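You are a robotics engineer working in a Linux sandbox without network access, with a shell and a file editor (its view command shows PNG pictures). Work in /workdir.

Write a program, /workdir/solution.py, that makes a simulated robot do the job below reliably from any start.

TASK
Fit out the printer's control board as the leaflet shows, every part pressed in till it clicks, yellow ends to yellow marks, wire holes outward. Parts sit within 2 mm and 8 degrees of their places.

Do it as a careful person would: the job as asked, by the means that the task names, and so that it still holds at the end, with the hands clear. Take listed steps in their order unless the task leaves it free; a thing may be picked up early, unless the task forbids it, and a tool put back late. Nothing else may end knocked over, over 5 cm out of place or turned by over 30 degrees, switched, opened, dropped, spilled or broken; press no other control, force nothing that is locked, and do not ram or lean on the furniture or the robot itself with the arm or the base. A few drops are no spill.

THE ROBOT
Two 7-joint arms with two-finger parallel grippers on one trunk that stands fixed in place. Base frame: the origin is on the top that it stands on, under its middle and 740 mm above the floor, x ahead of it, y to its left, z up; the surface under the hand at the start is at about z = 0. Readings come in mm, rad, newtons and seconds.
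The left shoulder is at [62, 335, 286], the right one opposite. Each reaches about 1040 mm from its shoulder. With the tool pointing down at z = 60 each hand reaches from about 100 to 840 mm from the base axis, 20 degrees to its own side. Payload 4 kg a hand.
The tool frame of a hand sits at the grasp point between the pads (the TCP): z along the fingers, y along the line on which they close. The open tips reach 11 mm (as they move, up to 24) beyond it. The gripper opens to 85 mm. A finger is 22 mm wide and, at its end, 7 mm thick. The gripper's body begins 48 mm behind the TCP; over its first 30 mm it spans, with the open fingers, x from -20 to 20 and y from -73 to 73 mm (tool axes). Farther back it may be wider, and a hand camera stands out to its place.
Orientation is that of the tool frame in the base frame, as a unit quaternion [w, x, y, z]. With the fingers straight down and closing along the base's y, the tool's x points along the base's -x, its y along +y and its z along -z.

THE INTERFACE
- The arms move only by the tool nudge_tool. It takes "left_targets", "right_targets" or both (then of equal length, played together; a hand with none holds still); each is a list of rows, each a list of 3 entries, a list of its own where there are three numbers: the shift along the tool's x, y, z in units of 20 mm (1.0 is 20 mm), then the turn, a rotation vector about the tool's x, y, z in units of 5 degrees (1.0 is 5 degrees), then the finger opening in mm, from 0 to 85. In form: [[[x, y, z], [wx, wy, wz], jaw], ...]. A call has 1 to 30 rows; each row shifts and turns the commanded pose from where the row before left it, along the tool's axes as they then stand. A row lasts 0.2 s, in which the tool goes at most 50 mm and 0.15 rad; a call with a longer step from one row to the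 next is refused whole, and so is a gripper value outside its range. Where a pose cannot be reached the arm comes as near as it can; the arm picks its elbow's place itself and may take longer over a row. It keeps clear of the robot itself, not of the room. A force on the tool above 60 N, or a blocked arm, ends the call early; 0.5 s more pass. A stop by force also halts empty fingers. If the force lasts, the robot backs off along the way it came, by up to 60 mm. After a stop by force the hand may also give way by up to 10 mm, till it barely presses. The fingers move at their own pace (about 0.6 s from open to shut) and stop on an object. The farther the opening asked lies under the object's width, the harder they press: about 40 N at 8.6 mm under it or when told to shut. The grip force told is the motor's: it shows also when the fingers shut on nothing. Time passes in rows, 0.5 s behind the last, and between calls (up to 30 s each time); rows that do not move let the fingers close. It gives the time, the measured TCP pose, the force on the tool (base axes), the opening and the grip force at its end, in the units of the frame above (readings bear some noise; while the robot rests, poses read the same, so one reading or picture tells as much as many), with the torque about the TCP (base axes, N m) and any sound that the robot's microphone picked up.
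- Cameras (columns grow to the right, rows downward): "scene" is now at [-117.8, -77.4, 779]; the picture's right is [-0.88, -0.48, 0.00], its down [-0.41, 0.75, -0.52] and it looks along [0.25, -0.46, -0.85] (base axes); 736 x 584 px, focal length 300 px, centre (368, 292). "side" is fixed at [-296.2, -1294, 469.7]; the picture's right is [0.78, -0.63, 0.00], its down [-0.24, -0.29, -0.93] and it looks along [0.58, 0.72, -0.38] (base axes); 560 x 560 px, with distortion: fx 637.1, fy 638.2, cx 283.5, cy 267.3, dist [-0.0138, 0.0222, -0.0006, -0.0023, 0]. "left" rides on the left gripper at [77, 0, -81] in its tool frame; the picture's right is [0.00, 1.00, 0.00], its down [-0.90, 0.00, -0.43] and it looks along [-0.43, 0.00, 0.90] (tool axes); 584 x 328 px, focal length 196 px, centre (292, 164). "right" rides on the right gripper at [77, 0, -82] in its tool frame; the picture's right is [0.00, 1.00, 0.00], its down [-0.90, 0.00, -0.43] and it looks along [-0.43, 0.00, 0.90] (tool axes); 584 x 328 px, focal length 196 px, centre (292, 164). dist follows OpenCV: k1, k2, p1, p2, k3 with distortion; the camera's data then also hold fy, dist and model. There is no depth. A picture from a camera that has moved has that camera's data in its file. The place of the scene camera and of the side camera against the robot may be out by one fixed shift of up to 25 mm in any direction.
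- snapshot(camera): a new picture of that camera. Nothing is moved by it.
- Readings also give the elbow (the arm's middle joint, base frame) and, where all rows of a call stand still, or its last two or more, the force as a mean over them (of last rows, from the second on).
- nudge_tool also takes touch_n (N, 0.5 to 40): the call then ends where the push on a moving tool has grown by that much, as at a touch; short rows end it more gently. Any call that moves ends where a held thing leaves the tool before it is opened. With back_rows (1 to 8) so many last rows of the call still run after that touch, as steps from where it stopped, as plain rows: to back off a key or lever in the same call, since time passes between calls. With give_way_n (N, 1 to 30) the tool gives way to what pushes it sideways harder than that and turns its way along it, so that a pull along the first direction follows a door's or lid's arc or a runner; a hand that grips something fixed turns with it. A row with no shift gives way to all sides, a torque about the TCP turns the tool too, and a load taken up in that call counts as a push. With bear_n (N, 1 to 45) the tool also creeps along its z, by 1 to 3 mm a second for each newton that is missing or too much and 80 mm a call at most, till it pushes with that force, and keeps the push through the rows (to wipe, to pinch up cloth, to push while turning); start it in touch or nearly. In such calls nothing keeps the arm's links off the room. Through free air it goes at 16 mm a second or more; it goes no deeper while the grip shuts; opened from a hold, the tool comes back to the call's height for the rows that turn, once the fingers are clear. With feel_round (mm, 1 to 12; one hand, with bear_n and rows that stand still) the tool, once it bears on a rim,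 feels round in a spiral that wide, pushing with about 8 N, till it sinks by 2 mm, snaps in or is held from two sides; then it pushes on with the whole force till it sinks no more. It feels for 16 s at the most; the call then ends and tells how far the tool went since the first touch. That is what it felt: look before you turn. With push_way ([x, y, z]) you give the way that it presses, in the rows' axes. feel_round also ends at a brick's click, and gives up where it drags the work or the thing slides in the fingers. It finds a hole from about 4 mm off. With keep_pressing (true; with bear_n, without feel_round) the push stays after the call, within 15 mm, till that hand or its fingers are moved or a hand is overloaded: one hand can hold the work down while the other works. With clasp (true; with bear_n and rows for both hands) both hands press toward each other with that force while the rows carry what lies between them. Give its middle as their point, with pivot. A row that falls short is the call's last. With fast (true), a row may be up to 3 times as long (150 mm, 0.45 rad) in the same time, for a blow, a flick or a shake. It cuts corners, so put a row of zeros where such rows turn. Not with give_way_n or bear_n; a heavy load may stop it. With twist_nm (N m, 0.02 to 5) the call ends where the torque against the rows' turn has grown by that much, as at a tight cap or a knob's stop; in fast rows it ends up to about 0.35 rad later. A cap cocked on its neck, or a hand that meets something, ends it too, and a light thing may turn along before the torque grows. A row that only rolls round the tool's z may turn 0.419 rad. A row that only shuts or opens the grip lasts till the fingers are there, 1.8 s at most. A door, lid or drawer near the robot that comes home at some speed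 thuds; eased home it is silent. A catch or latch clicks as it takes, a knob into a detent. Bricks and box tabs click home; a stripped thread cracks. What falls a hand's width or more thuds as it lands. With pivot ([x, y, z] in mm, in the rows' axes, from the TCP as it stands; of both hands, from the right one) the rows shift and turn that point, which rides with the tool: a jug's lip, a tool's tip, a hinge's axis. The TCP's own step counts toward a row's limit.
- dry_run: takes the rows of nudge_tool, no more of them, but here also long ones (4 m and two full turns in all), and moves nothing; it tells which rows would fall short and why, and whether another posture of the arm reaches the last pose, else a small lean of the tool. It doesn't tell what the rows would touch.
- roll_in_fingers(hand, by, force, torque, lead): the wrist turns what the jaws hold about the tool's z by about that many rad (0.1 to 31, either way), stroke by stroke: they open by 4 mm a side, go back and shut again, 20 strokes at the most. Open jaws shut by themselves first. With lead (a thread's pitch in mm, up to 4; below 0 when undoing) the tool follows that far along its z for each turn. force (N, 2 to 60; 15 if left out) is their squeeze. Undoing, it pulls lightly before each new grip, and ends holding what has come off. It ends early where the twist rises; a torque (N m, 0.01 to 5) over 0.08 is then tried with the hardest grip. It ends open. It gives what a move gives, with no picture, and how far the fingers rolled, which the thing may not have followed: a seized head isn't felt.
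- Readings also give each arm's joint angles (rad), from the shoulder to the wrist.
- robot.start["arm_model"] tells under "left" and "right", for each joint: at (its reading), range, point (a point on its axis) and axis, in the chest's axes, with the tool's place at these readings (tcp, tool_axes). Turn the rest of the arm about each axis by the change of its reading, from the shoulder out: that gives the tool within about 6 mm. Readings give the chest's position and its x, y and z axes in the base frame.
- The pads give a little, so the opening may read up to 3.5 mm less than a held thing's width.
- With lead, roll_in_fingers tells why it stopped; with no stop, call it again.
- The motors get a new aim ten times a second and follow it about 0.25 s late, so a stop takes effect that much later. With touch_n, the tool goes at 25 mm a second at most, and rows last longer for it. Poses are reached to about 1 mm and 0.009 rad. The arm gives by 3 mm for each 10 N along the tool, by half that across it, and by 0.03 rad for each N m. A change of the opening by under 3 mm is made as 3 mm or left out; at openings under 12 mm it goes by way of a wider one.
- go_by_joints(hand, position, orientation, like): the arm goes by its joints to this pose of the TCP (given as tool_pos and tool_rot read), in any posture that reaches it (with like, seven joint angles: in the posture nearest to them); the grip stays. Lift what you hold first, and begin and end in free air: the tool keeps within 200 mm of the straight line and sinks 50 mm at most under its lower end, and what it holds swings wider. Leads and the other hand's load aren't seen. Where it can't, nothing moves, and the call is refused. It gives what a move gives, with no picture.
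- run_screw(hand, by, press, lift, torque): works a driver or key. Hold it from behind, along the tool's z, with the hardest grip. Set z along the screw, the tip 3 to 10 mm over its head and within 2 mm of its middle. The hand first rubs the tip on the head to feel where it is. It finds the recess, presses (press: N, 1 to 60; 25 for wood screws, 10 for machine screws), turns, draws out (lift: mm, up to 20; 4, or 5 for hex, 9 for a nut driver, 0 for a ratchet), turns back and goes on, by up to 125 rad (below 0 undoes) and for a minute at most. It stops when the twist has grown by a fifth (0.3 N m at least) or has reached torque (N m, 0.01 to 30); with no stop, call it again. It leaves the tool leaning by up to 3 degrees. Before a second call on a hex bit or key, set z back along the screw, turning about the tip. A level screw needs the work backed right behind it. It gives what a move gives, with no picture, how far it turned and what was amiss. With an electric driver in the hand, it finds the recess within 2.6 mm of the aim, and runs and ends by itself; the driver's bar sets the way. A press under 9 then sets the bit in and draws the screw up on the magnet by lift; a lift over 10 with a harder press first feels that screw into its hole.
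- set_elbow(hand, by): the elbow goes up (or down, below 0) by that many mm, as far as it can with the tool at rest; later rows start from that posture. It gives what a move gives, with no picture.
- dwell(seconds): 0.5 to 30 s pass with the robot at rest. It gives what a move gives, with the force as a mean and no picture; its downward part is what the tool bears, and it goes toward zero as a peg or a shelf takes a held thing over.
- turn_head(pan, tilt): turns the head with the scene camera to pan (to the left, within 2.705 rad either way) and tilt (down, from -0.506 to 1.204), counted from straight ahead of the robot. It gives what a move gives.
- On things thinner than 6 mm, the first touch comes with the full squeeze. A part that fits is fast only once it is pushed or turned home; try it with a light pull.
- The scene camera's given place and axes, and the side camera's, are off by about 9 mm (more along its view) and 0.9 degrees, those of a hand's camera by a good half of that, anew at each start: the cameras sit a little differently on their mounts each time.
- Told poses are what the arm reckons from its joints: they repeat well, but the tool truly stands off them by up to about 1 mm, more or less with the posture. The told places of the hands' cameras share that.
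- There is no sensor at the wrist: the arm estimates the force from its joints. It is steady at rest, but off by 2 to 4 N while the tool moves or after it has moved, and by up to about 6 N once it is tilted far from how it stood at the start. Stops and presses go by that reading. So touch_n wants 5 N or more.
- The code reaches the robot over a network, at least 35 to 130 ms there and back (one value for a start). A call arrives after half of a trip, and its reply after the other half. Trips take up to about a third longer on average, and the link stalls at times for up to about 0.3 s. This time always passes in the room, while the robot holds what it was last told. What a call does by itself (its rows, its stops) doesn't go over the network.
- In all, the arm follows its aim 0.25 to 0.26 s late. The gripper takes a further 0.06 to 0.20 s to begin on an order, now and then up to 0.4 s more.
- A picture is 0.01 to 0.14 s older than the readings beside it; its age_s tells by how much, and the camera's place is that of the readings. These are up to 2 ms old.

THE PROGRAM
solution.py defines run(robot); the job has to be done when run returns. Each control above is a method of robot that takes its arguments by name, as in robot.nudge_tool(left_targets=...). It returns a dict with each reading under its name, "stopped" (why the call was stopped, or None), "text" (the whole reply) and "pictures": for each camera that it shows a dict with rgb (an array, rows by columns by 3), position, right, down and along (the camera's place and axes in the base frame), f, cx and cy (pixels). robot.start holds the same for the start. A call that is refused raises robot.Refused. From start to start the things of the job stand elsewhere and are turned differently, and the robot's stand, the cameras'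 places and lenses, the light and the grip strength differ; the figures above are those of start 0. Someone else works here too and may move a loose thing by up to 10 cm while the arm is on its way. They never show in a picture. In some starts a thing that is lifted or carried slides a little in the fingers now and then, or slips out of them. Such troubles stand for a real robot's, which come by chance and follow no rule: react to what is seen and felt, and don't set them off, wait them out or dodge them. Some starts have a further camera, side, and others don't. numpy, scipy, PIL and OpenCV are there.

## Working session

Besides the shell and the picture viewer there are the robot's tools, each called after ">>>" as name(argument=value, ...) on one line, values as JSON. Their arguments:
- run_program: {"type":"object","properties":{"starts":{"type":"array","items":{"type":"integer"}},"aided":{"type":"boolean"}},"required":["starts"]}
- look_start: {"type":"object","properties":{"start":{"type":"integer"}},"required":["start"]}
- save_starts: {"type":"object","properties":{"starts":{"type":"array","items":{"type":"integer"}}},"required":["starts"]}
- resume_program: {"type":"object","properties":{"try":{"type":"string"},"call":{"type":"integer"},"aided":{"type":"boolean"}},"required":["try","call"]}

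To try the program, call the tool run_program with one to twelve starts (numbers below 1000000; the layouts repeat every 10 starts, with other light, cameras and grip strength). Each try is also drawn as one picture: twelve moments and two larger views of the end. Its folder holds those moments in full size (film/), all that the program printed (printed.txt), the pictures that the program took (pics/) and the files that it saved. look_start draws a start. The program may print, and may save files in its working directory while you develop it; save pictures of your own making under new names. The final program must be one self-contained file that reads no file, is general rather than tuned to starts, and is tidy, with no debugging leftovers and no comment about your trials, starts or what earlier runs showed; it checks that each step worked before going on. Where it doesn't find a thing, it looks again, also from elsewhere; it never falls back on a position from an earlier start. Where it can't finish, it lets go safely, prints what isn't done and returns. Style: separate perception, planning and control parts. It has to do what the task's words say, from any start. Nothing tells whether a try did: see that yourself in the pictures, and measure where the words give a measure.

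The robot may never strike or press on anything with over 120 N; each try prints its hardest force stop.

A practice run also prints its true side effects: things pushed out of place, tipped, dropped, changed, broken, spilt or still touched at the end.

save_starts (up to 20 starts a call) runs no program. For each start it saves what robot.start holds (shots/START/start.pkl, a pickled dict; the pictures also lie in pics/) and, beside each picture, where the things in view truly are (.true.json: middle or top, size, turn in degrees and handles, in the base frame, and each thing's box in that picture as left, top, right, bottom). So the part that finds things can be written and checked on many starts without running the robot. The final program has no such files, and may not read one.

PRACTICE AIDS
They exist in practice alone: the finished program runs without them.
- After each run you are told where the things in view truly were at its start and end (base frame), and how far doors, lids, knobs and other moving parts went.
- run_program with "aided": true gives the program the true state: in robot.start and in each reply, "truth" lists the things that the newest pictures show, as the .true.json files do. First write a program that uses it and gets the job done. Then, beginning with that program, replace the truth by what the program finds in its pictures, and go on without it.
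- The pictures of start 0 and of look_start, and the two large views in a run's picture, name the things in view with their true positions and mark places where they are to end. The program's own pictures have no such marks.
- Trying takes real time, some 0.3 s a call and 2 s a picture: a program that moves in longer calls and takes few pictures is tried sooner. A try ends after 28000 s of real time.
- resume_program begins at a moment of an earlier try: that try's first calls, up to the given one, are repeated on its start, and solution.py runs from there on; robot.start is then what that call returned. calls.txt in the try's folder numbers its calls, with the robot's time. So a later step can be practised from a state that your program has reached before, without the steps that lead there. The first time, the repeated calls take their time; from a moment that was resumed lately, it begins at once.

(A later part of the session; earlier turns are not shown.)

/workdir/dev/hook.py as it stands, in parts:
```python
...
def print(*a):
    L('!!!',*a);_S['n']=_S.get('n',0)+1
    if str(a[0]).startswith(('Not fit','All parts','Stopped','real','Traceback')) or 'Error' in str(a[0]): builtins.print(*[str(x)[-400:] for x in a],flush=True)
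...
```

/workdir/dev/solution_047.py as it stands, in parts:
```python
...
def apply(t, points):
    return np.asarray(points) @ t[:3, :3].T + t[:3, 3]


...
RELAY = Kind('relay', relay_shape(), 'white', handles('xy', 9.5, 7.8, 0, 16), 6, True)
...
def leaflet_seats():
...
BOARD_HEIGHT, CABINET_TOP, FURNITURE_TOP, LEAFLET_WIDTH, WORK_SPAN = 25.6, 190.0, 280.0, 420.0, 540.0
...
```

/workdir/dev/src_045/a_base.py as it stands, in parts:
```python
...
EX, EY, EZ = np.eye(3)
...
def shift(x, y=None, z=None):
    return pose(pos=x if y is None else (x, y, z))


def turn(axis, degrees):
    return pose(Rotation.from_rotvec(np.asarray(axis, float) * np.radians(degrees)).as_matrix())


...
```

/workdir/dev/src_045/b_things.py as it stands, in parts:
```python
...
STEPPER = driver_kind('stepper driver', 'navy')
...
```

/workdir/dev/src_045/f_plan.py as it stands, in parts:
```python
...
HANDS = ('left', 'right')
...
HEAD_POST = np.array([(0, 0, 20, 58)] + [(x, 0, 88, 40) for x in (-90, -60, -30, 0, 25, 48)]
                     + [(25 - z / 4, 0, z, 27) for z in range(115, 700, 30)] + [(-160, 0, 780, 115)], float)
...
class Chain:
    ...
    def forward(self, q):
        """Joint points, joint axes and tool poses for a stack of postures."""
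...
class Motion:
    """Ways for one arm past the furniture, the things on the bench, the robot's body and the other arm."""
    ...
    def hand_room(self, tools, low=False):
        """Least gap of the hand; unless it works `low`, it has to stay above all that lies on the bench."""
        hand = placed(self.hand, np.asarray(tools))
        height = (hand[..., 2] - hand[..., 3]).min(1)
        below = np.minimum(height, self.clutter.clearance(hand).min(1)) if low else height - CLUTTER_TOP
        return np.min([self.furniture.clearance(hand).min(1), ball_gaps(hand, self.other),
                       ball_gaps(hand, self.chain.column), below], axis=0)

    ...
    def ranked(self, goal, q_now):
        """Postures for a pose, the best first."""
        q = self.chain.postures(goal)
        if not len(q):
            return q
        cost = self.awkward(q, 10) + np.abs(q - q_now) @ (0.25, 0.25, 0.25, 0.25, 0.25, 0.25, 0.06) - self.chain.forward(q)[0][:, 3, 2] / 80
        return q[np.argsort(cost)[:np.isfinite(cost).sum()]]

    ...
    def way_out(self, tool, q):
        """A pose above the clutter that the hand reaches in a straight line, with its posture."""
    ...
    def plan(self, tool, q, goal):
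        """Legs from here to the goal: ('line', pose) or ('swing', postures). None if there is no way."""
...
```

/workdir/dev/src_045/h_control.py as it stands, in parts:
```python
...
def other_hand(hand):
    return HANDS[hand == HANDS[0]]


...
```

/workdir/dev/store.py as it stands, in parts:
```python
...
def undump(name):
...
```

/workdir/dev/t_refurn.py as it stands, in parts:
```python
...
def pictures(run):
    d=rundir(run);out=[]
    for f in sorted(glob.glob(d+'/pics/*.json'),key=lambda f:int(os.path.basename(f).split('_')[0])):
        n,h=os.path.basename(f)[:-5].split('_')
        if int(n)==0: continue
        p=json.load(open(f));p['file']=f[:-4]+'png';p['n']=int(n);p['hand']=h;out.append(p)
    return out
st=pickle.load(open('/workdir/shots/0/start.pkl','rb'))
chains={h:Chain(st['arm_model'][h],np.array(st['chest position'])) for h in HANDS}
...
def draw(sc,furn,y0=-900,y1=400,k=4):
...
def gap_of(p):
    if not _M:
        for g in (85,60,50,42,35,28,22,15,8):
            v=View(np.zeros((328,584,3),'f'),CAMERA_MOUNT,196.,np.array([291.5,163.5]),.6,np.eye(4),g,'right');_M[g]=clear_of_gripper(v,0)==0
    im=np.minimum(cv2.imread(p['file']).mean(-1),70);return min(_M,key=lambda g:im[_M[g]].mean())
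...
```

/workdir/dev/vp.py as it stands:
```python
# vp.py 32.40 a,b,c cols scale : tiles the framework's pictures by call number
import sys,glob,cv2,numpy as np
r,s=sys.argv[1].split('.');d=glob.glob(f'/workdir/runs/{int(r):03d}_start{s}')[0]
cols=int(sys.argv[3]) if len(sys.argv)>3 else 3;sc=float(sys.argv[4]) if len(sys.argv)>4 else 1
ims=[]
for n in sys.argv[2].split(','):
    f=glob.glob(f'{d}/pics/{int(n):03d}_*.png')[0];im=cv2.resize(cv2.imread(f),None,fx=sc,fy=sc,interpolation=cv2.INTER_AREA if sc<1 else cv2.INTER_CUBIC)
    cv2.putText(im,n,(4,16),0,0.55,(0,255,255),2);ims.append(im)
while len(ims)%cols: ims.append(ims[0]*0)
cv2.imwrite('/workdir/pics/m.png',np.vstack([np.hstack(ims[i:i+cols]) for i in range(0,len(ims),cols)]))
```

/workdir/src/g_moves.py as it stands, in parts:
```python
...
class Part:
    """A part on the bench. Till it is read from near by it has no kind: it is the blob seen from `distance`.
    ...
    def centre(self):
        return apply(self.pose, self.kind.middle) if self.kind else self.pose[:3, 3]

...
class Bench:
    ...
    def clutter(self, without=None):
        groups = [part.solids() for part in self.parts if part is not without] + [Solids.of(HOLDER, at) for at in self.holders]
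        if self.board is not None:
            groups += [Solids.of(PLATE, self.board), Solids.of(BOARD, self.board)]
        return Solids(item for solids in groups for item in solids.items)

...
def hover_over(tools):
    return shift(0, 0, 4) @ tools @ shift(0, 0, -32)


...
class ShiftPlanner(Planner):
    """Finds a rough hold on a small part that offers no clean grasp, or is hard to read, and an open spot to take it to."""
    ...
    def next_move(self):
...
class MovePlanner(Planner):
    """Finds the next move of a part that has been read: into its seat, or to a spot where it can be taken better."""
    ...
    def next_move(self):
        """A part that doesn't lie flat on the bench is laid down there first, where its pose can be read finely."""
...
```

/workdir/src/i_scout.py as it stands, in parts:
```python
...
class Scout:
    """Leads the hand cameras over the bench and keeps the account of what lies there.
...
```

```bash
cd /workdir
cat > dev/t_relz.py <<'E'
from load import *
import collections
out=[]
for d in sorted(glob.glob('/workdir/runs/04[016]_start*')):
    for f in sorted(glob.glob(d+'/v*.pkl'))[::-1][:30]:
        t=[x for x in (pickle.load(open(f,'rb'))['truth'] or []) if 'relay' in x['name']]
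        if t: out.append(t[0]['centre'][2]);break
print(sorted(out), apply(leaflet_seats()[8].pose,RELAY.middle)[2]+BOARD_HEIGHT)
E
(cd dev; ./py t_relz.py)
for s in 179 181; do ls runs/047_start$s/pics/*.png | sed 's/.*\///; s/.png//; s/_right/r/; s/_left/l/' | sort -n | { [ $s = 179 ] && tail -10 || head -130; } | tr '\n' ' '; echo; done
python3 - <<'E'
import glob,json,re,numpy as np
for f in sorted(glob.glob('runs/047_start181/pics/*_right.json'),key=lambda f:int(re.findall(r'/(\d+)_',f)[-1])):
    j=json.load(open(f));p=np.array(j['position']);d,a=np.array(j['down']),np.array(j['along'])
    z=-0.43*d+0.9*a; x=-0.9*d-0.43*a;t=p-77*x+82*z
    if np.hypot(t[0]-435,t[1]+820)<110: print(f[-14:-11],t.round().tolist(),end='; ')
E
sed -n '/^class Motion/,/^class Carriage/p' src/f_plan.py
```

```text
[39.0, 39.0, 39.0, 39.0, 39.0, 39.0, 39.0, 39.0, 39.0, 39.0, 39.0, 39.0, 39.0, 39.0, 39.0, 39.0, 39.0, 39.0, 39.0, 39.0, 39.0, 39.0, 39.0, 39.0, 39.0, 39.0] 38.6
1374r 1384r 1388r 1395r 1397r 1404r 1407r 1409r 1423r 1427r 
000_scene 000_side 000l 000r 010r 012r 014r 017r 021r 029r 032r 036r 040r 047r 054r 056r 059r 061r 063r 066r 068r 070r 072r 075r 077r 084r 090r 092r 095r 097r 099r 102r 108r 126r 132r 137r 144r 146r 154r 158r 167r 169r 178r 181r 183r 201r 203r 209r 215r 217r 222r 231r 234r 242r 246r 254r 256r 261r 265r 267r 280r 282r 287r 299l 301l 303l 305l 307l 309l 317l 319l 326l 330l 342r 344r 349r 356r 358r 372r 374r 380r 386r 388r 390r 409r 413r 415r 424r 426r 430r 436r 438r 448r 452r 459r 461r 466r 470r 472r 486r 488r 495r 497r 503r 507r 513r 515r 524r 527r 529r 544r 546r 552r 556r 558r 578r 584r 586r 594r 596r 602r 606r 608r 622r 628r 634r 636r 640r 647r 649r 
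063 [346.0, -765.0, 184.0]; 108 [342.0, -826.0, 56.0]; 386 [344.0, -766.0, 55.0]; 409 [380.0, -729.0, 101.0]; 413 [380.0, -748.0, 183.0]; 586 [349.0, -800.0, 55.0]; 882 [326.0, -835.0, 47.0]; 885 [351.0, -826.0, 25.0]; class Motion:
    """Ways for one arm past the furniture, the things on the bench, the robot's body and the other arm."""

    random = np.random.default_rng(0)
    BEHIND = Solids.block((-900, -5, 0), (-40, 5, 1500)) + Solids.block((-900, -1500, 0), (-420, 1500, 1500))
    HIGHEST_TOOL = 720

    def __init__(self, chain, furniture, clutter, other_arm, gap, load=None):
        self.chain, self.furniture, self.clutter, self.other = chain, furniture + self.BEHIND, clutter, other_arm
        hand = hand_balls(gap)
        tips = np.array([(x, s * (gap / 2 + 3.5), tip_reach(gap) - back, 8)
                         for x in (-6, 6) for s in (-1, 1) for back in (4, 16, 30)])
        self.hand = np.vstack([hand[hand[:, 3] > 7], tips] + ([] if load is None else [load]))

    def arm_room(self, q):
        """Least gap of the upper arm and forearm to anything."""
        points, _, tools = self.chain.forward(q)
        links = self.chain.link_balls(points)
        hand = placed(self.hand[self.hand[:, 2] > -250], tools)
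        return np.min([self.furniture.clearance(links).min(1), (links[..., 2] - links[..., 3]).min(1) - 50,
                       ball_gaps(links, self.other), ball_gaps(links[:, 6:], self.chain.column),
                       ball_gaps(hand, links[:, :3])], axis=0)

    def hand_room(self, tools, low=False):
        """Least gap of the hand; unless it works `low`, it has to stay above all that lies on the bench."""
        hand = placed(self.hand, np.asarray(tools))
        height = (hand[..., 2] - hand[..., 3]).min(1)
        below = np.minimum(height, self.clutter.clearance(hand).min(1)) if low else height - CLUTTER_TOP
        return np.min([self.furniture.clearance(hand).min(1), ball_gaps(hand, self.other),
                       ball_gaps(hand, self.chain.column), below], axis=0)

    def room(self, q):
        tools = self.chain.forward(q)[2]
        return np.min([self.arm_room(q), self.hand_room(tools), self.HIGHEST_TOOL - tools[:, 2, 3]], axis=0)

    def awkward(self, q, margin=0):
        """How awkward each posture is; infinite if it leaves the arm less room than the margin."""
        room = self.arm_room(q) if len(q) else np.zeros(0)
        return (np.where(room > margin, 1 - room / 40, np.inf) + 10 * np.maximum(0, 0.3 - self.chain.slack(q))
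                + 3 * np.maximum(0, 0.3 - self.chain.bend(q)) + 3 * np.maximum(0, np.abs(q[:, 4]) - 1.7))

    def awkwardness(self, goal, margin=10):
        """Of the best posture for a pose; infinite if there is none."""
        return self.awkward(self.chain.postures(goal), margin).min(initial=np.inf)

    def ranked(self, goal, q_now):
        """Postures for a pose, the best first."""
        q = self.chain.postures(goal)
        if not len(q):
            return q
        cost = self.awkward(q, 10) + np.abs(q - q_now) @ (0.25, 0.25, 0.25, 0.25, 0.25, 0.25, 0.06) - self.chain.forward(q)[0][:, 3, 2] / 80
        return q[np.argsort(cost)[:np.isfinite(cost).sum()]]

    def follow(self, q, tools):
        """The posture at the end of a list of tool poses, or None where the arm can't keep up."""
        out, least = [q], min(0.03, self.chain.slack(q) - 0.03)
        for tool in tools:
            q, reached = self.chain.refine(q, tool)
            if not reached[0] or self.chain.slack(q)[0] < least or np.abs(q[0] - out[-1]).max() > 0.6:
                return None
            out.append(q[0])
        room = self.arm_room(np.array(out))
        return out[-1] if room.min() > min(3, room[0] - 8) else None

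    def line_free(self, a, b, margin=10):
        """Whether the hand can go straight from a to b, never much nearer to things than at its ends."""
        tools = np.array([a] + straight(a, b, 8))
        room = self.hand_room(tools, low=True)
        away = 2.5 * np.arange(len(tools))
        need = np.minimum(margin, np.minimum(room[0] - 1.5 + away, room[-1] - 1.5 + away[::-1]))
        return bool((room >= need).all())

    def way_out(self, tool, q):
        """A pose above the clutter that the hand reaches in a straight line, with its posture."""
        if self.hand_room([tool])[0] > 18:
            return tool, q
        ways = [EZ, unit(EZ - tool[:3, 2]), -tool[:3, 2]]
        ways += [unit(EZ + slope * turn(EZ, a)[:3, 0]) for slope in (0.5, 1.5) for a in range(0, 360, 45)]
        lengths = np.arange(10, 190, 10)
        for need in (22, 12):
            for way in ways:
                ends = np.array([shift(way * length) @ tool for length in lengths])
                free = ends[self.hand_room(ends) > need]
                if len(free) and self.line_free(tool, free[0]):
                    end = self.follow(q, straight(tool, free[0]))
                    if end is not None:
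                        return free[0], end
        return None

    def plan(self, tool, q, goal):
        """Legs from here to the goal: ('line', pose) or ('swing', postures). None if there is no way."""
        mm, degrees = apart(tool, goal)
        if mm < 280 and degrees < 50 and self.line_free(tool, goal):
            end = self.follow(q, straight(tool, goal))
            if end is not None and (self.chain.slack(end) > 0.15 or mm + degrees < 40):
                return [('line', goal)]
        leave = self.way_out(tool, q)
        for posture in self.ranked(goal, q)[:6] if leave else ():
            arrive = self.way_out(goal, posture)
            route = arrive and self.route(leave[1], arrive[1])
            if route:
                return [('line', leave[0])] * (leave[0] is not tool) + [('swing', route), ('line', goal)]
        return None

    def _open(self, a, b, needs):
        """Whether the straight way between two postures is free; less room is asked near its given ends."""
        q = np.linspace(a, b, int(np.abs(b - a).max() / 0.06) + 2)
        need = np.min([room + 60 * np.abs(q - end).max(1) for end, room in needs] + [np.full(len(q), 25)], axis=0)
        return bool((self.room(q[::4]) >= need[::4]).all() and (self.room(q) >= need).all())

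    def _detours(self, start, goal):
        """Postures to try on the way: first with the hand farther out and higher, then ever wider at random."""
        for out, share in itertools.product((1, 2, 3, 4), (0.5, 0.05, 0.95)):
            q = start + share * (goal - start)
            yield q - np.array([0, 0.1, 0, 0.15, 0, 0, 0]) * out
            yield q - np.array([0.2 * np.sign(q[0]), 0.05, 0.25 * q[2], 0.15, 0, 0, 0]) * out
        for spread in np.linspace(0.15, 1.3, 150):
            yield start + self.random.uniform(0, 1) * (goal - start) + self.random.normal(0, spread, 7)

    def route(self, start, goal):
        """Postures from start to goal with free straight ways between them, or None."""
        needs = [(q, min(room, 25) - 8) for q, room in zip((start, goal), self.room(np.array([start, goal])))]
        if self._open(start, goal, needs):
            return [goal]
        trees = [[[start]], [[goal]]]
        for q in self._detours(start, goal):
            q = np.clip(q, self.chain.limits[:, 0] + 0.1, self.chain.limits[:, 1] - 0.1)
            if self.chain.slack(q) < 0.05 or self.chain.bend(q) < 0.12 or self.room(q)[0] < 28:
                continue
            links = []
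            for tree in trees:
                nearest = sorted(tree, key=lambda branch: np.abs(branch[-1] - q).sum())[:2]
                parent = next((branch for branch in nearest if self._open(branch[-1], q, needs)), None)
                if parent:
                    tree.append(parent + [q])
                    links.append(parent)
            if len(links) == 2:
                return self._shortened(links[0] + [q] + links[1][::-1], needs)[1:]
        return None

    def _shortened(self, route, needs):
        for i in range(len(route) - 2, 0, -1):
            if self._open(route[i - 1], route[i + 1], needs):
                del route[i]
        return route


class Carriage:
```

View /workdir/runs/047_start181/film.png

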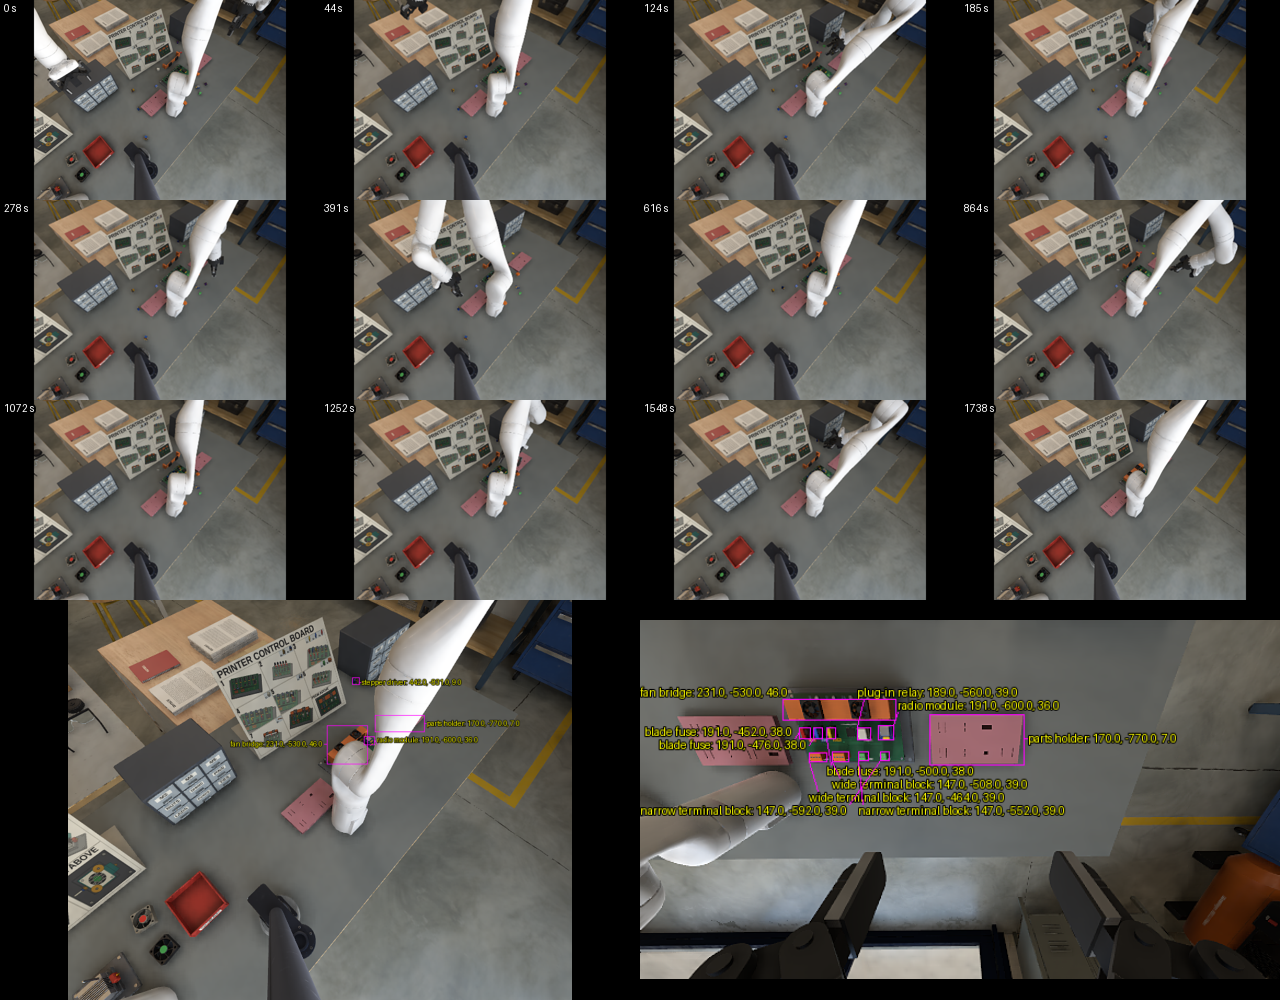

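```bash
cd /workdir && cat dev/t_refurn.py; python3 - <<'E'
import glob,json,re,numpy as np
for s in (173,183,178):
    rows=[]
    for f in sorted(glob.glob(f'runs/047_start{s}/pics/*_*t.json'),key=lambda f:int(re.findall(r'/(\d+)_',f)[-1])):
        j=json.load(open(f));p=np.array(j['position']);d,a=np.array(j['down']),np.array(j['along'])
        z=-0.43*d+0.9*a; x=-0.9*d-0.43*a;t=p-77*x+82*z
        rows.append((re.findall(r'/(\d+_.)',f)[-1],t.round().astype(int).tolist()))
    k=[i for i,(n,t) in enumerate(rows) if np.hypot(t[0]-239,t[1]+210)<14 and t[2]<75]
    print(s,k,[rows[i] for i in range(k[0]-1,k[0]+14)] if k else '')
E
python3 dev/vp.py 47.179 1404,1423,1427,1397 2 1.2
```

```text
# rebuilds the furniture map of a clean run from the framework's pictures
from load import *
import sys,json
def pictures(run):
    d=rundir(run);out=[]
    for f in sorted(glob.glob(d+'/pics/*.json'),key=lambda f:int(os.path.basename(f).split('_')[0])):
        n,h=os.path.basename(f)[:-5].split('_')
        if int(n)==0: continue
        p=json.load(open(f));p['file']=f[:-4]+'png';p['n']=int(n);p['hand']=h;out.append(p)
    return out
st=pickle.load(open('/workdir/shots/0/start.pkl','rb'))
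chains={h:Chain(st['arm_model'][h],np.array(st['chest position'])) for h in HANDS}
BALLS=np.vstack([c.column for c in chains.values()]+[c.heel for c in chains.values()]+[HEAD_POST])
def mk(cam,p,gap=85):
    p=dict(p,rgb=cv2.imread(p['file'])[...,::-1]);return cam.view(p,told(p)@inverse(CAMERA_MOUNT),gap,BALLS)
def is_open(p):
    im=cv2.imread(p['file']).mean(-1);return im[235:300,255:330].mean()>1.6*im[290:320,120:170].mean() and im[240:300,262:275].mean()>1.5*im[290:320,120:170].mean()
def rebuild(run,upto=10**6):
    P=[p for p in pictures(run) if p['hand']=='right'];cam=HandCamera('right')
    k=next(i for i,p in enumerate(P) if p['position'][2]<300)
    strips=[mk(cam,p) for p in P[:k]];board=find_board(strips);views=[mk(cam,p) for p in P[k:k+6]]
    bench=Bench(Solids(),board)
    for _ in range(3):
        cam.mount,bench.board,cam.blur=calibrate(bench.board_shape(),views,bench.board,20);views=[cam.revised(v) for v in views]
    strips=[cam.revised(v) for v in strips]
    sc=Scout.__new__(Scout);sc.bench,sc.top,sc.middle,sc.lost_at=bench,TopMap(),bench.board[1,3],[]
    bench.holders=find_holders(strips)
    sc.top.add_survey(strips);[sc.note(v) for v in strips]
    sc._outline_furniture();bench.parts=[p for p in bench.parts if sc._in_work_area(p.centre)]
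    first=bench.furniture
    return sc,cam,P[k+6:],strips,first
def draw(sc,furn,y0=-900,y1=400,k=4):
    im=np.zeros((*GRID.shape[:2],3),np.uint8);im[sc.top.bare]=(90,90,90);im[sc.top.surveyed]=(160,160,160);im[sc.top.green&~sc.top.bare]=(0,120,0);im[sc.top.orange&~sc.top.bare]=(0,120,250)
    im=cv2.resize(im,None,fx=k,fy=k,interpolation=cv2.INTER_NEAREST)
    for z,col in((10,(0,0,255)),(120,(255,0,255)),(230,(255,255,0))):
        g=np.dstack([*np.meshgrid(XS[0]-STEP/2+np.arange(len(XS)*k)*STEP/k,YS[0]-STEP/2+np.arange(len(YS)*k)*STEP/k)])[::2,::2]
        m=(furn.clearance(np.dstack([g,np.full(g.shape[:2],z),np.zeros(g.shape[:2])]),5)<0).astype('u1')
        cs,_=cv2.findContours(m,cv2.RETR_LIST,cv2.CHAIN_APPROX_NONE);cv2.drawContours(im,[c*2 for c in cs],-1,col,1)
    im=im[int((y0-YS[0])/STEP*k):int((y1-YS[0])/STEP*k),int(250/STEP*k):]
    return np.ascontiguousarray(np.rot90(im,1)[:,::-1])
if __name__=='__main__':
    out=[]
    for run in sys.argv[1:]:
        sc,cam,rest,strips,first=rebuild(run);out.append(draw(sc,first))
        for p in rest:
            if is_open(p): v=mk(cam,p);sc.top.add(v,bare_top(v))
        sc._outline_furniture();out.append(draw(sc,sc.bench.furniture))
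        dump(f'/tmp/furn_{run}.pkl',(sc.bench,sc.top,cam.mount))
        print(run,sc.top._find_leaflet(sc.top._front(~sc.top.surveyed&(GRID[...,0]>290))))
    cv2.imwrite('/workdir/pics/m.png',np.vstack(out))
_M={}
def gap_of(p):
    if not _M:
        for g in (85,60,50,42,35,28,22,15,8):
            v=View(np.zeros((328,584,3),'f'),CAMERA_MOUNT,196.,np.array([291.5,163.5]),.6,np.eye(4),g,'right');_M[g]=clear_of_gripper(v,0)==0
    im=np.minimum(cv2.imread(p['file']).mean(-1),70);return min(_M,key=lambda g:im[_M[g]].mean())
def replay(run,upto=10**6):
    """yields the scout after each open view of either hand"""
    sc,cam,rest,strips,first=rebuild(run);yield sc,None,None
    cams={'right':cam,'left':HandCamera('left')};P=pictures(run);L=[p for p in P if p['hand']=='left'][:6]
    if L:
        views=[mk(cams['left'],p) for p in L]
        for _ in range(3):
            cams['left'].mount,_,cams['left'].blur=calibrate(sc.bench.board_shape(),views,sc.bench.board,1);views=[cams['left'].revised(v) for v in views]
    for p in P:
        if rest[0]['n']<=p['n']<=upto and p not in L and gap_of(p)==85:
            v=mk(cams[p['hand']],p);sc.note(v);sc._outline_furniture();yield sc,p,v
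173 [] 
183 [] 
178 [] 
```

View /workdir/pics/m.png

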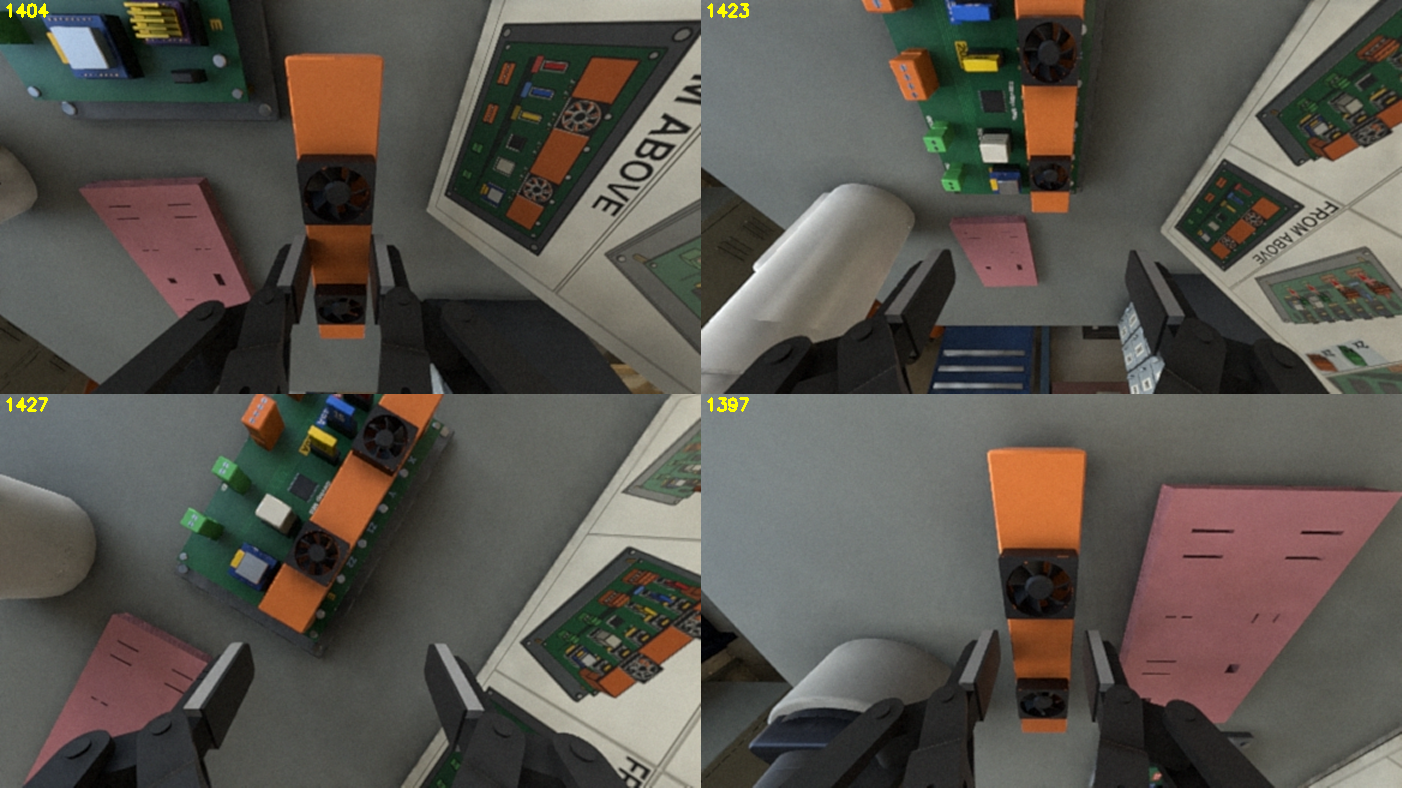

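```bash
cd /workdir && python3 dev/vp.py 47.179 1407,1409 2 1.3 && cp pics/m.png pics/m1.png
(cd dev; timeout 200 ./py t_refurn.py 47.181 > /tmp/f181.txt 2>&1; cp ../pics/m.png ../pics/f181.png) 
python3 - <<'E'
import glob,json,re,numpy as np
for s in (173,183,178):
    rows=[]
    for f in sorted(glob.glob(f'runs/047_start{s}/pics/*_*t.json'),key=lambda f:int(re.findall(r'/(\d+)_',f)[-1])):
        j=json.load(open(f));p=np.array(j['position']);d,a=np.array(j['down']),np.array(j['along'])
        z=-0.43*d+0.9*a; x=-0.9*d-0.43*a;t=p-77*x+82*z
        rows.append((re.findall(r'/(\d+_.)',f)[-1],t.round().astype(int).tolist()))
    k=[i for i,(n,t) in enumerate(rows) if np.hypot(t[0]-239,t[1]+210)<26 and t[2]<95 and i>len(rows)*0.45]
    print(s,len(rows),[rows[i] for i in k]); print('   ',' '.join(r[0] for r in rows[k[0]:k[0]+40]) if k else '')
E
cat /tmp/f181.txt
```

```text
173 218 [('705_r', [238, -192, 89]), ('707_r', [238, -193, 72])]
    705_r 707_r 723_r 727_r 737_l 739_l 749_l 752_l 754_l 775_r 777_r 783_r 785_r 787_r 793_r 795_r 802_r 806_r 811_r 813_r 821_r 825_r 827_r 847_r 849_r 851_r 856_r 858_r 860_r 865_r 872_r 874_r 881_r 887_r 889_r 891_r 903_l 905_l 913_l 916_l
183 209 [('721_r', [238, -194, 90]), ('723_r', [238, -194, 73])]
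    721_r 723_r 733_r 737_r 749_l 751_l 759_l 763_l 765_l 789_r 797_r 799_r 804_r 811_r 817_r 819_r 826_r 830_r 832_r 834_r 844_r 849_r 851_r 868_r 870_r 872_r 877_r 882_r 884_r 889_r 896_r 898_r 903_r 909_r 911_r 913_r 924_l 926_l 934_l 938_l
178 256 [('733_r', [240, -232, 85]), ('735_r', [240, -233, 67]), ('771_r', [242, -234, 88]), ('773_r', [241, -234, 69]), ('832_r', [242, -235, 89]), ('834_r', [241, -235, 71]), ('1176_l', [219, -202, 93]), ('1178_l', [219, -203, 75])]
    733_r 735_r 751_r 755_r 760_r 762_r 768_r 771_r 773_r 788_r 792_r 798_r 800_r 802_r 804_r 806_r 814_r 821_r 823_r 829_r 832_r 834_r 850_r 854_r 857_r 859_r 865_r 870_r 872_r 874_r 893_r 895_r 900_r 911_l 913_l 920_l 928_l 932_l 943_r 945_r
Traceback (most recent call last):
  File "/workdir/dev/t_refurn.py", line 49, in <module>
    print(run,sc.top._find_leaflet(sc.top._front(~sc.top.surveyed&(GRID[...,0]>290))))
              ~~~~~~~~~~~~~~~~~~~~^^^^^^^^^^^^^^^^^^^^^^^^^^^^^^^^^^^^^^^^^^^^^^^^^^^
  File "/workdir/src/e_scene.py", line 227, in _find_leaflet
    front = self._front(unknown)
  File "/workdir/src/e_scene.py", line 223, in _front
    return XS[opened(unknown | (XS >= XS[-15]), 15).argmax(1)]
                     ~~~~~~~~^~~~~~~~~~~~~~~~~
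TypeError: ufunc 'bitwise_or' not supported for the input types, and the inputs could not be safely coerced to any supported types according to the casting rule ''safe''
```

View /workdir/pics/m1.png

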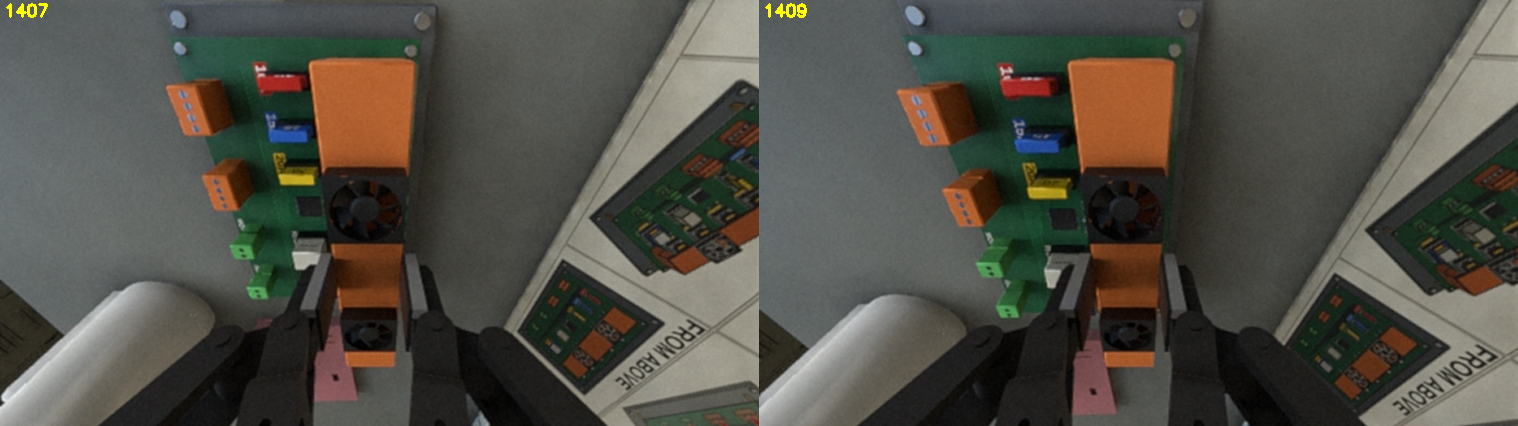

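```bash
cd /workdir/dev && cat > t_recheck.py <<'E'
from t_refurn import *
for run in ('47.173','47.183','47.178'):
    out=[]
    for p in pictures(run):
        if p['n']<640: continue
        e,a=np.array(p['position']),np.array(p['along']);h=e+a*(40-e[2])/a[2]
        out.append(f"[{p['n']}]" if gap_of(p)==85 and abs(h[0]-245)<110 and abs(h[1]+180)<140 else '.')
    print(run,''.join(out))
E
cat > t_181.py <<'E'
from t_refurn import *
bench,top,mount=undump('/tmp/furn_47.181.pkl')
sc=Scout.__new__(Scout);sc.top=top
cv2.imwrite('/workdir/pics/f181.png',draw(sc,bench.furniture,-1050,-300,5))
print([(p.centre.round(),p.size.round()) for p in bench.parts if p.centre[0]>300 and p.centre[1]<-700])
bench.parts=[p for p in bench.parts if np.hypot(p.centre[0]-435,p.centre[1]+820)>25]
mot={h:Motion(chains[h],bench.furniture,bench.clutter(),np.vstack([chains[other_hand(h)].column,HEAD_POST]),85) for h in HANDS}
q=np.array(st['right_joint angles']);tool=chains['right'].forward(q)[2][0]
for ri,rest in enumerate(STEPPER.rests):
  for yaw in (135,45,-45,-135):
    at=turn(EZ,yaw)@rest;at=shift(np.r_[442,-831,0]-apply(at,STEPPER.middle)*(1,1,0))@at
    if not 8<apply(at,STEPPER.middle)[2]<11.5: continue
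    part=Part(at,kind=STEPPER,checked=True,sure=True);bench.parts.append(part)
    for name,m in (('fine',MovePlanner(bench,mot,{'right':0,'left':2},part,leaflet_seats()[3]).next_move()),('rough',ShiftPlanner(bench,mot,{'right':0,'left':2},part).next_move())):
        if not m: print(ri,yaw,name,None);continue
        g=hover_over(at@m.grasp.tool);M=Motion(chains['right'],bench.furniture,bench.clutter(),mot['right'].other,m.grasp.handle.width+2*m.opening)
        R=M.ranked(g,q);print(ri,yaw,name,g[:3,3].round(),'room',M.hand_room([g],True).round(1),'ranked',len(R),'out',[M.way_out(g,r) is not None for r in R[:3]],'plan',M.plan(tool,q,g) is not None,flush=True)
    bench.parts.remove(part)
E
(timeout 100 ./py t_recheck.py > /tmp/r.txt 2>&1 & timeout 100 ./py t_181.py > /tmp/p.txt 2>&1; wait); cat /tmp/r.txt /tmp/p.txt; cd ..; python3 dev/vp.py 47.181 63,66,68,70,90,92,95,97,349,356,358,372 4 0.7
```

```text
47.173 [644].............[723][727].....[775][777]..[787].........[847].....[865]......................[993]..........................[1127][1130]
47.183 ..[656][662][664]...........[733][737].....[789][797].......................[911].................[1012].......................[1138][1142]
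47.178 .........[692][695]............[751][755]........[800][802][804].........[857][859]...[874]..[900].....[943][945].........[1009][1013].......................[1150].[1154]...........[1234]......[1283]................[1367][1370]
[(array([ 365., -823.,    9.]), array([14., 24.])), (array([ 432., -811.,    9.]), array([11., 21.])), (array([ 340., -746.,    9.]), array([17., 21.]))]
0 135 fine None
0 135 rough [ 424. -805.   61.] room [5.5] ranked 21 out [False, False, False] plan False
0 45 fine None
0 45 rough [ 424. -805.   62.] room [4.4] ranked 22 out [True, True, True] plan True
0 -45 fine None
0 -45 rough [ 424. -803.   61.] room [7.3] ranked 21 out [False, False, False] plan False
0 -135 fine None
0 -135 rough [ 423. -804.   62.] room [5.7] ranked 21 out [False, False, False] plan False
2 135 fine None
2 135 rough [ 424. -805.   61.] room [5.6] ranked 22 out [False, False, False] plan False
2 45 fine None
2 45 rough [ 424. -805.   61.] room [5.3] ranked 22 out [False, False, False] plan False
2 -45 fine None
2 -45 rough [ 424. -805.   61.] room [5.6] ranked 22 out [False, False, False] plan False
2 -135 fine None
2 -135 rough [ 424. -805.   61.] room [5.3] ranked 22 out [False, False, False] plan False
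3 135 fine None
3 135 rough [ 424. -805.   61.] room [5.6] ranked 22 out [False, False, False] plan False
```

View /workdir/pics/m.png

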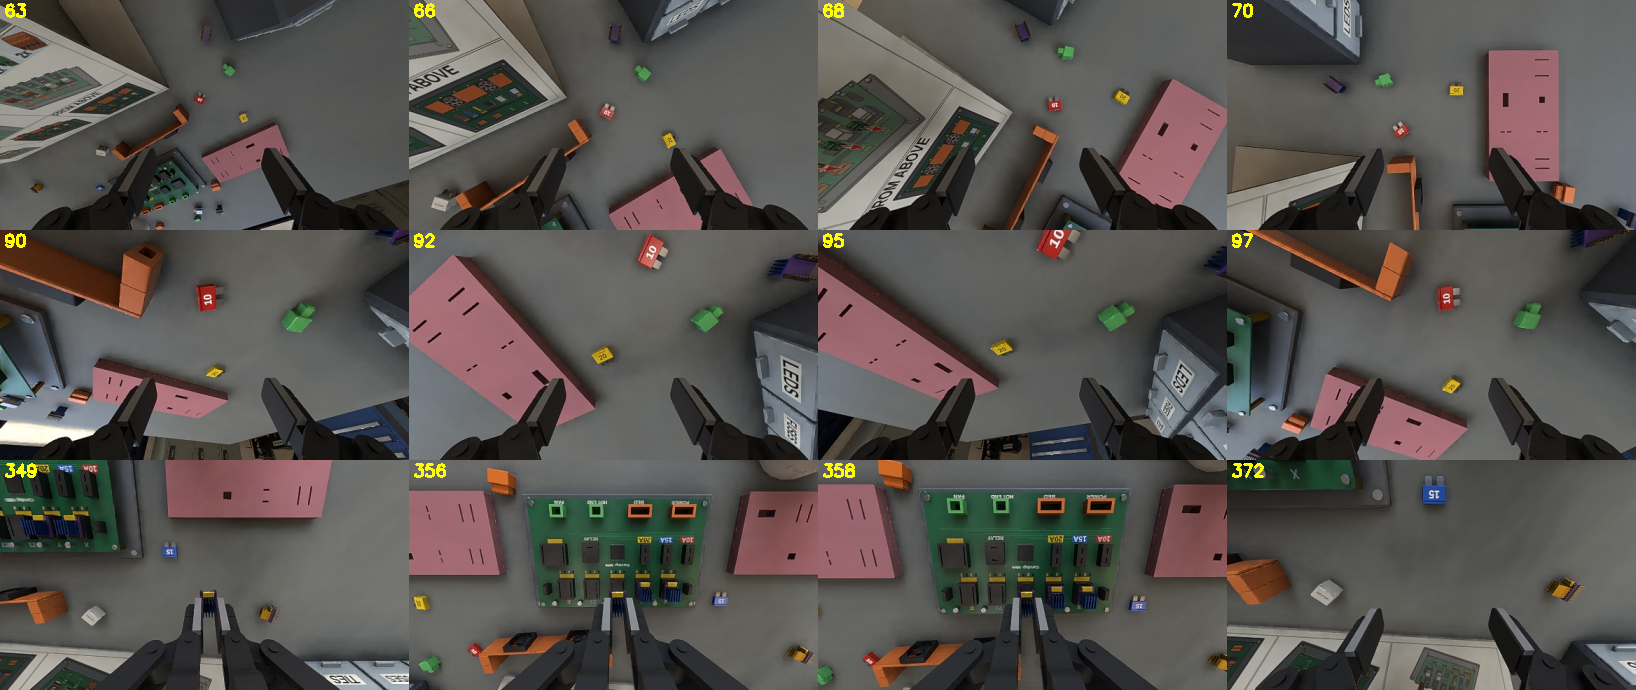

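```bash
cd /workdir && cmp solution.py dev/solution_047.py && echo same && python3 -m py_compile solution.py && wc -l solution.py && grep -n -i -E "open\(|pickle|np\.load|imread|imwrite|truth|start [0-9]|trial|debug|TODO" solution.py | head -20
```

```text
same
3595 solution.py
1713:    def _open(self, a, b, needs):
1731:        if self._open(start, goal, needs):
1741:                parent = next((branch for branch in nearest if self._open(branch[-1], q, needs)), None)
1751:            if self._open(route[i - 1], route[i + 1], needs):
```

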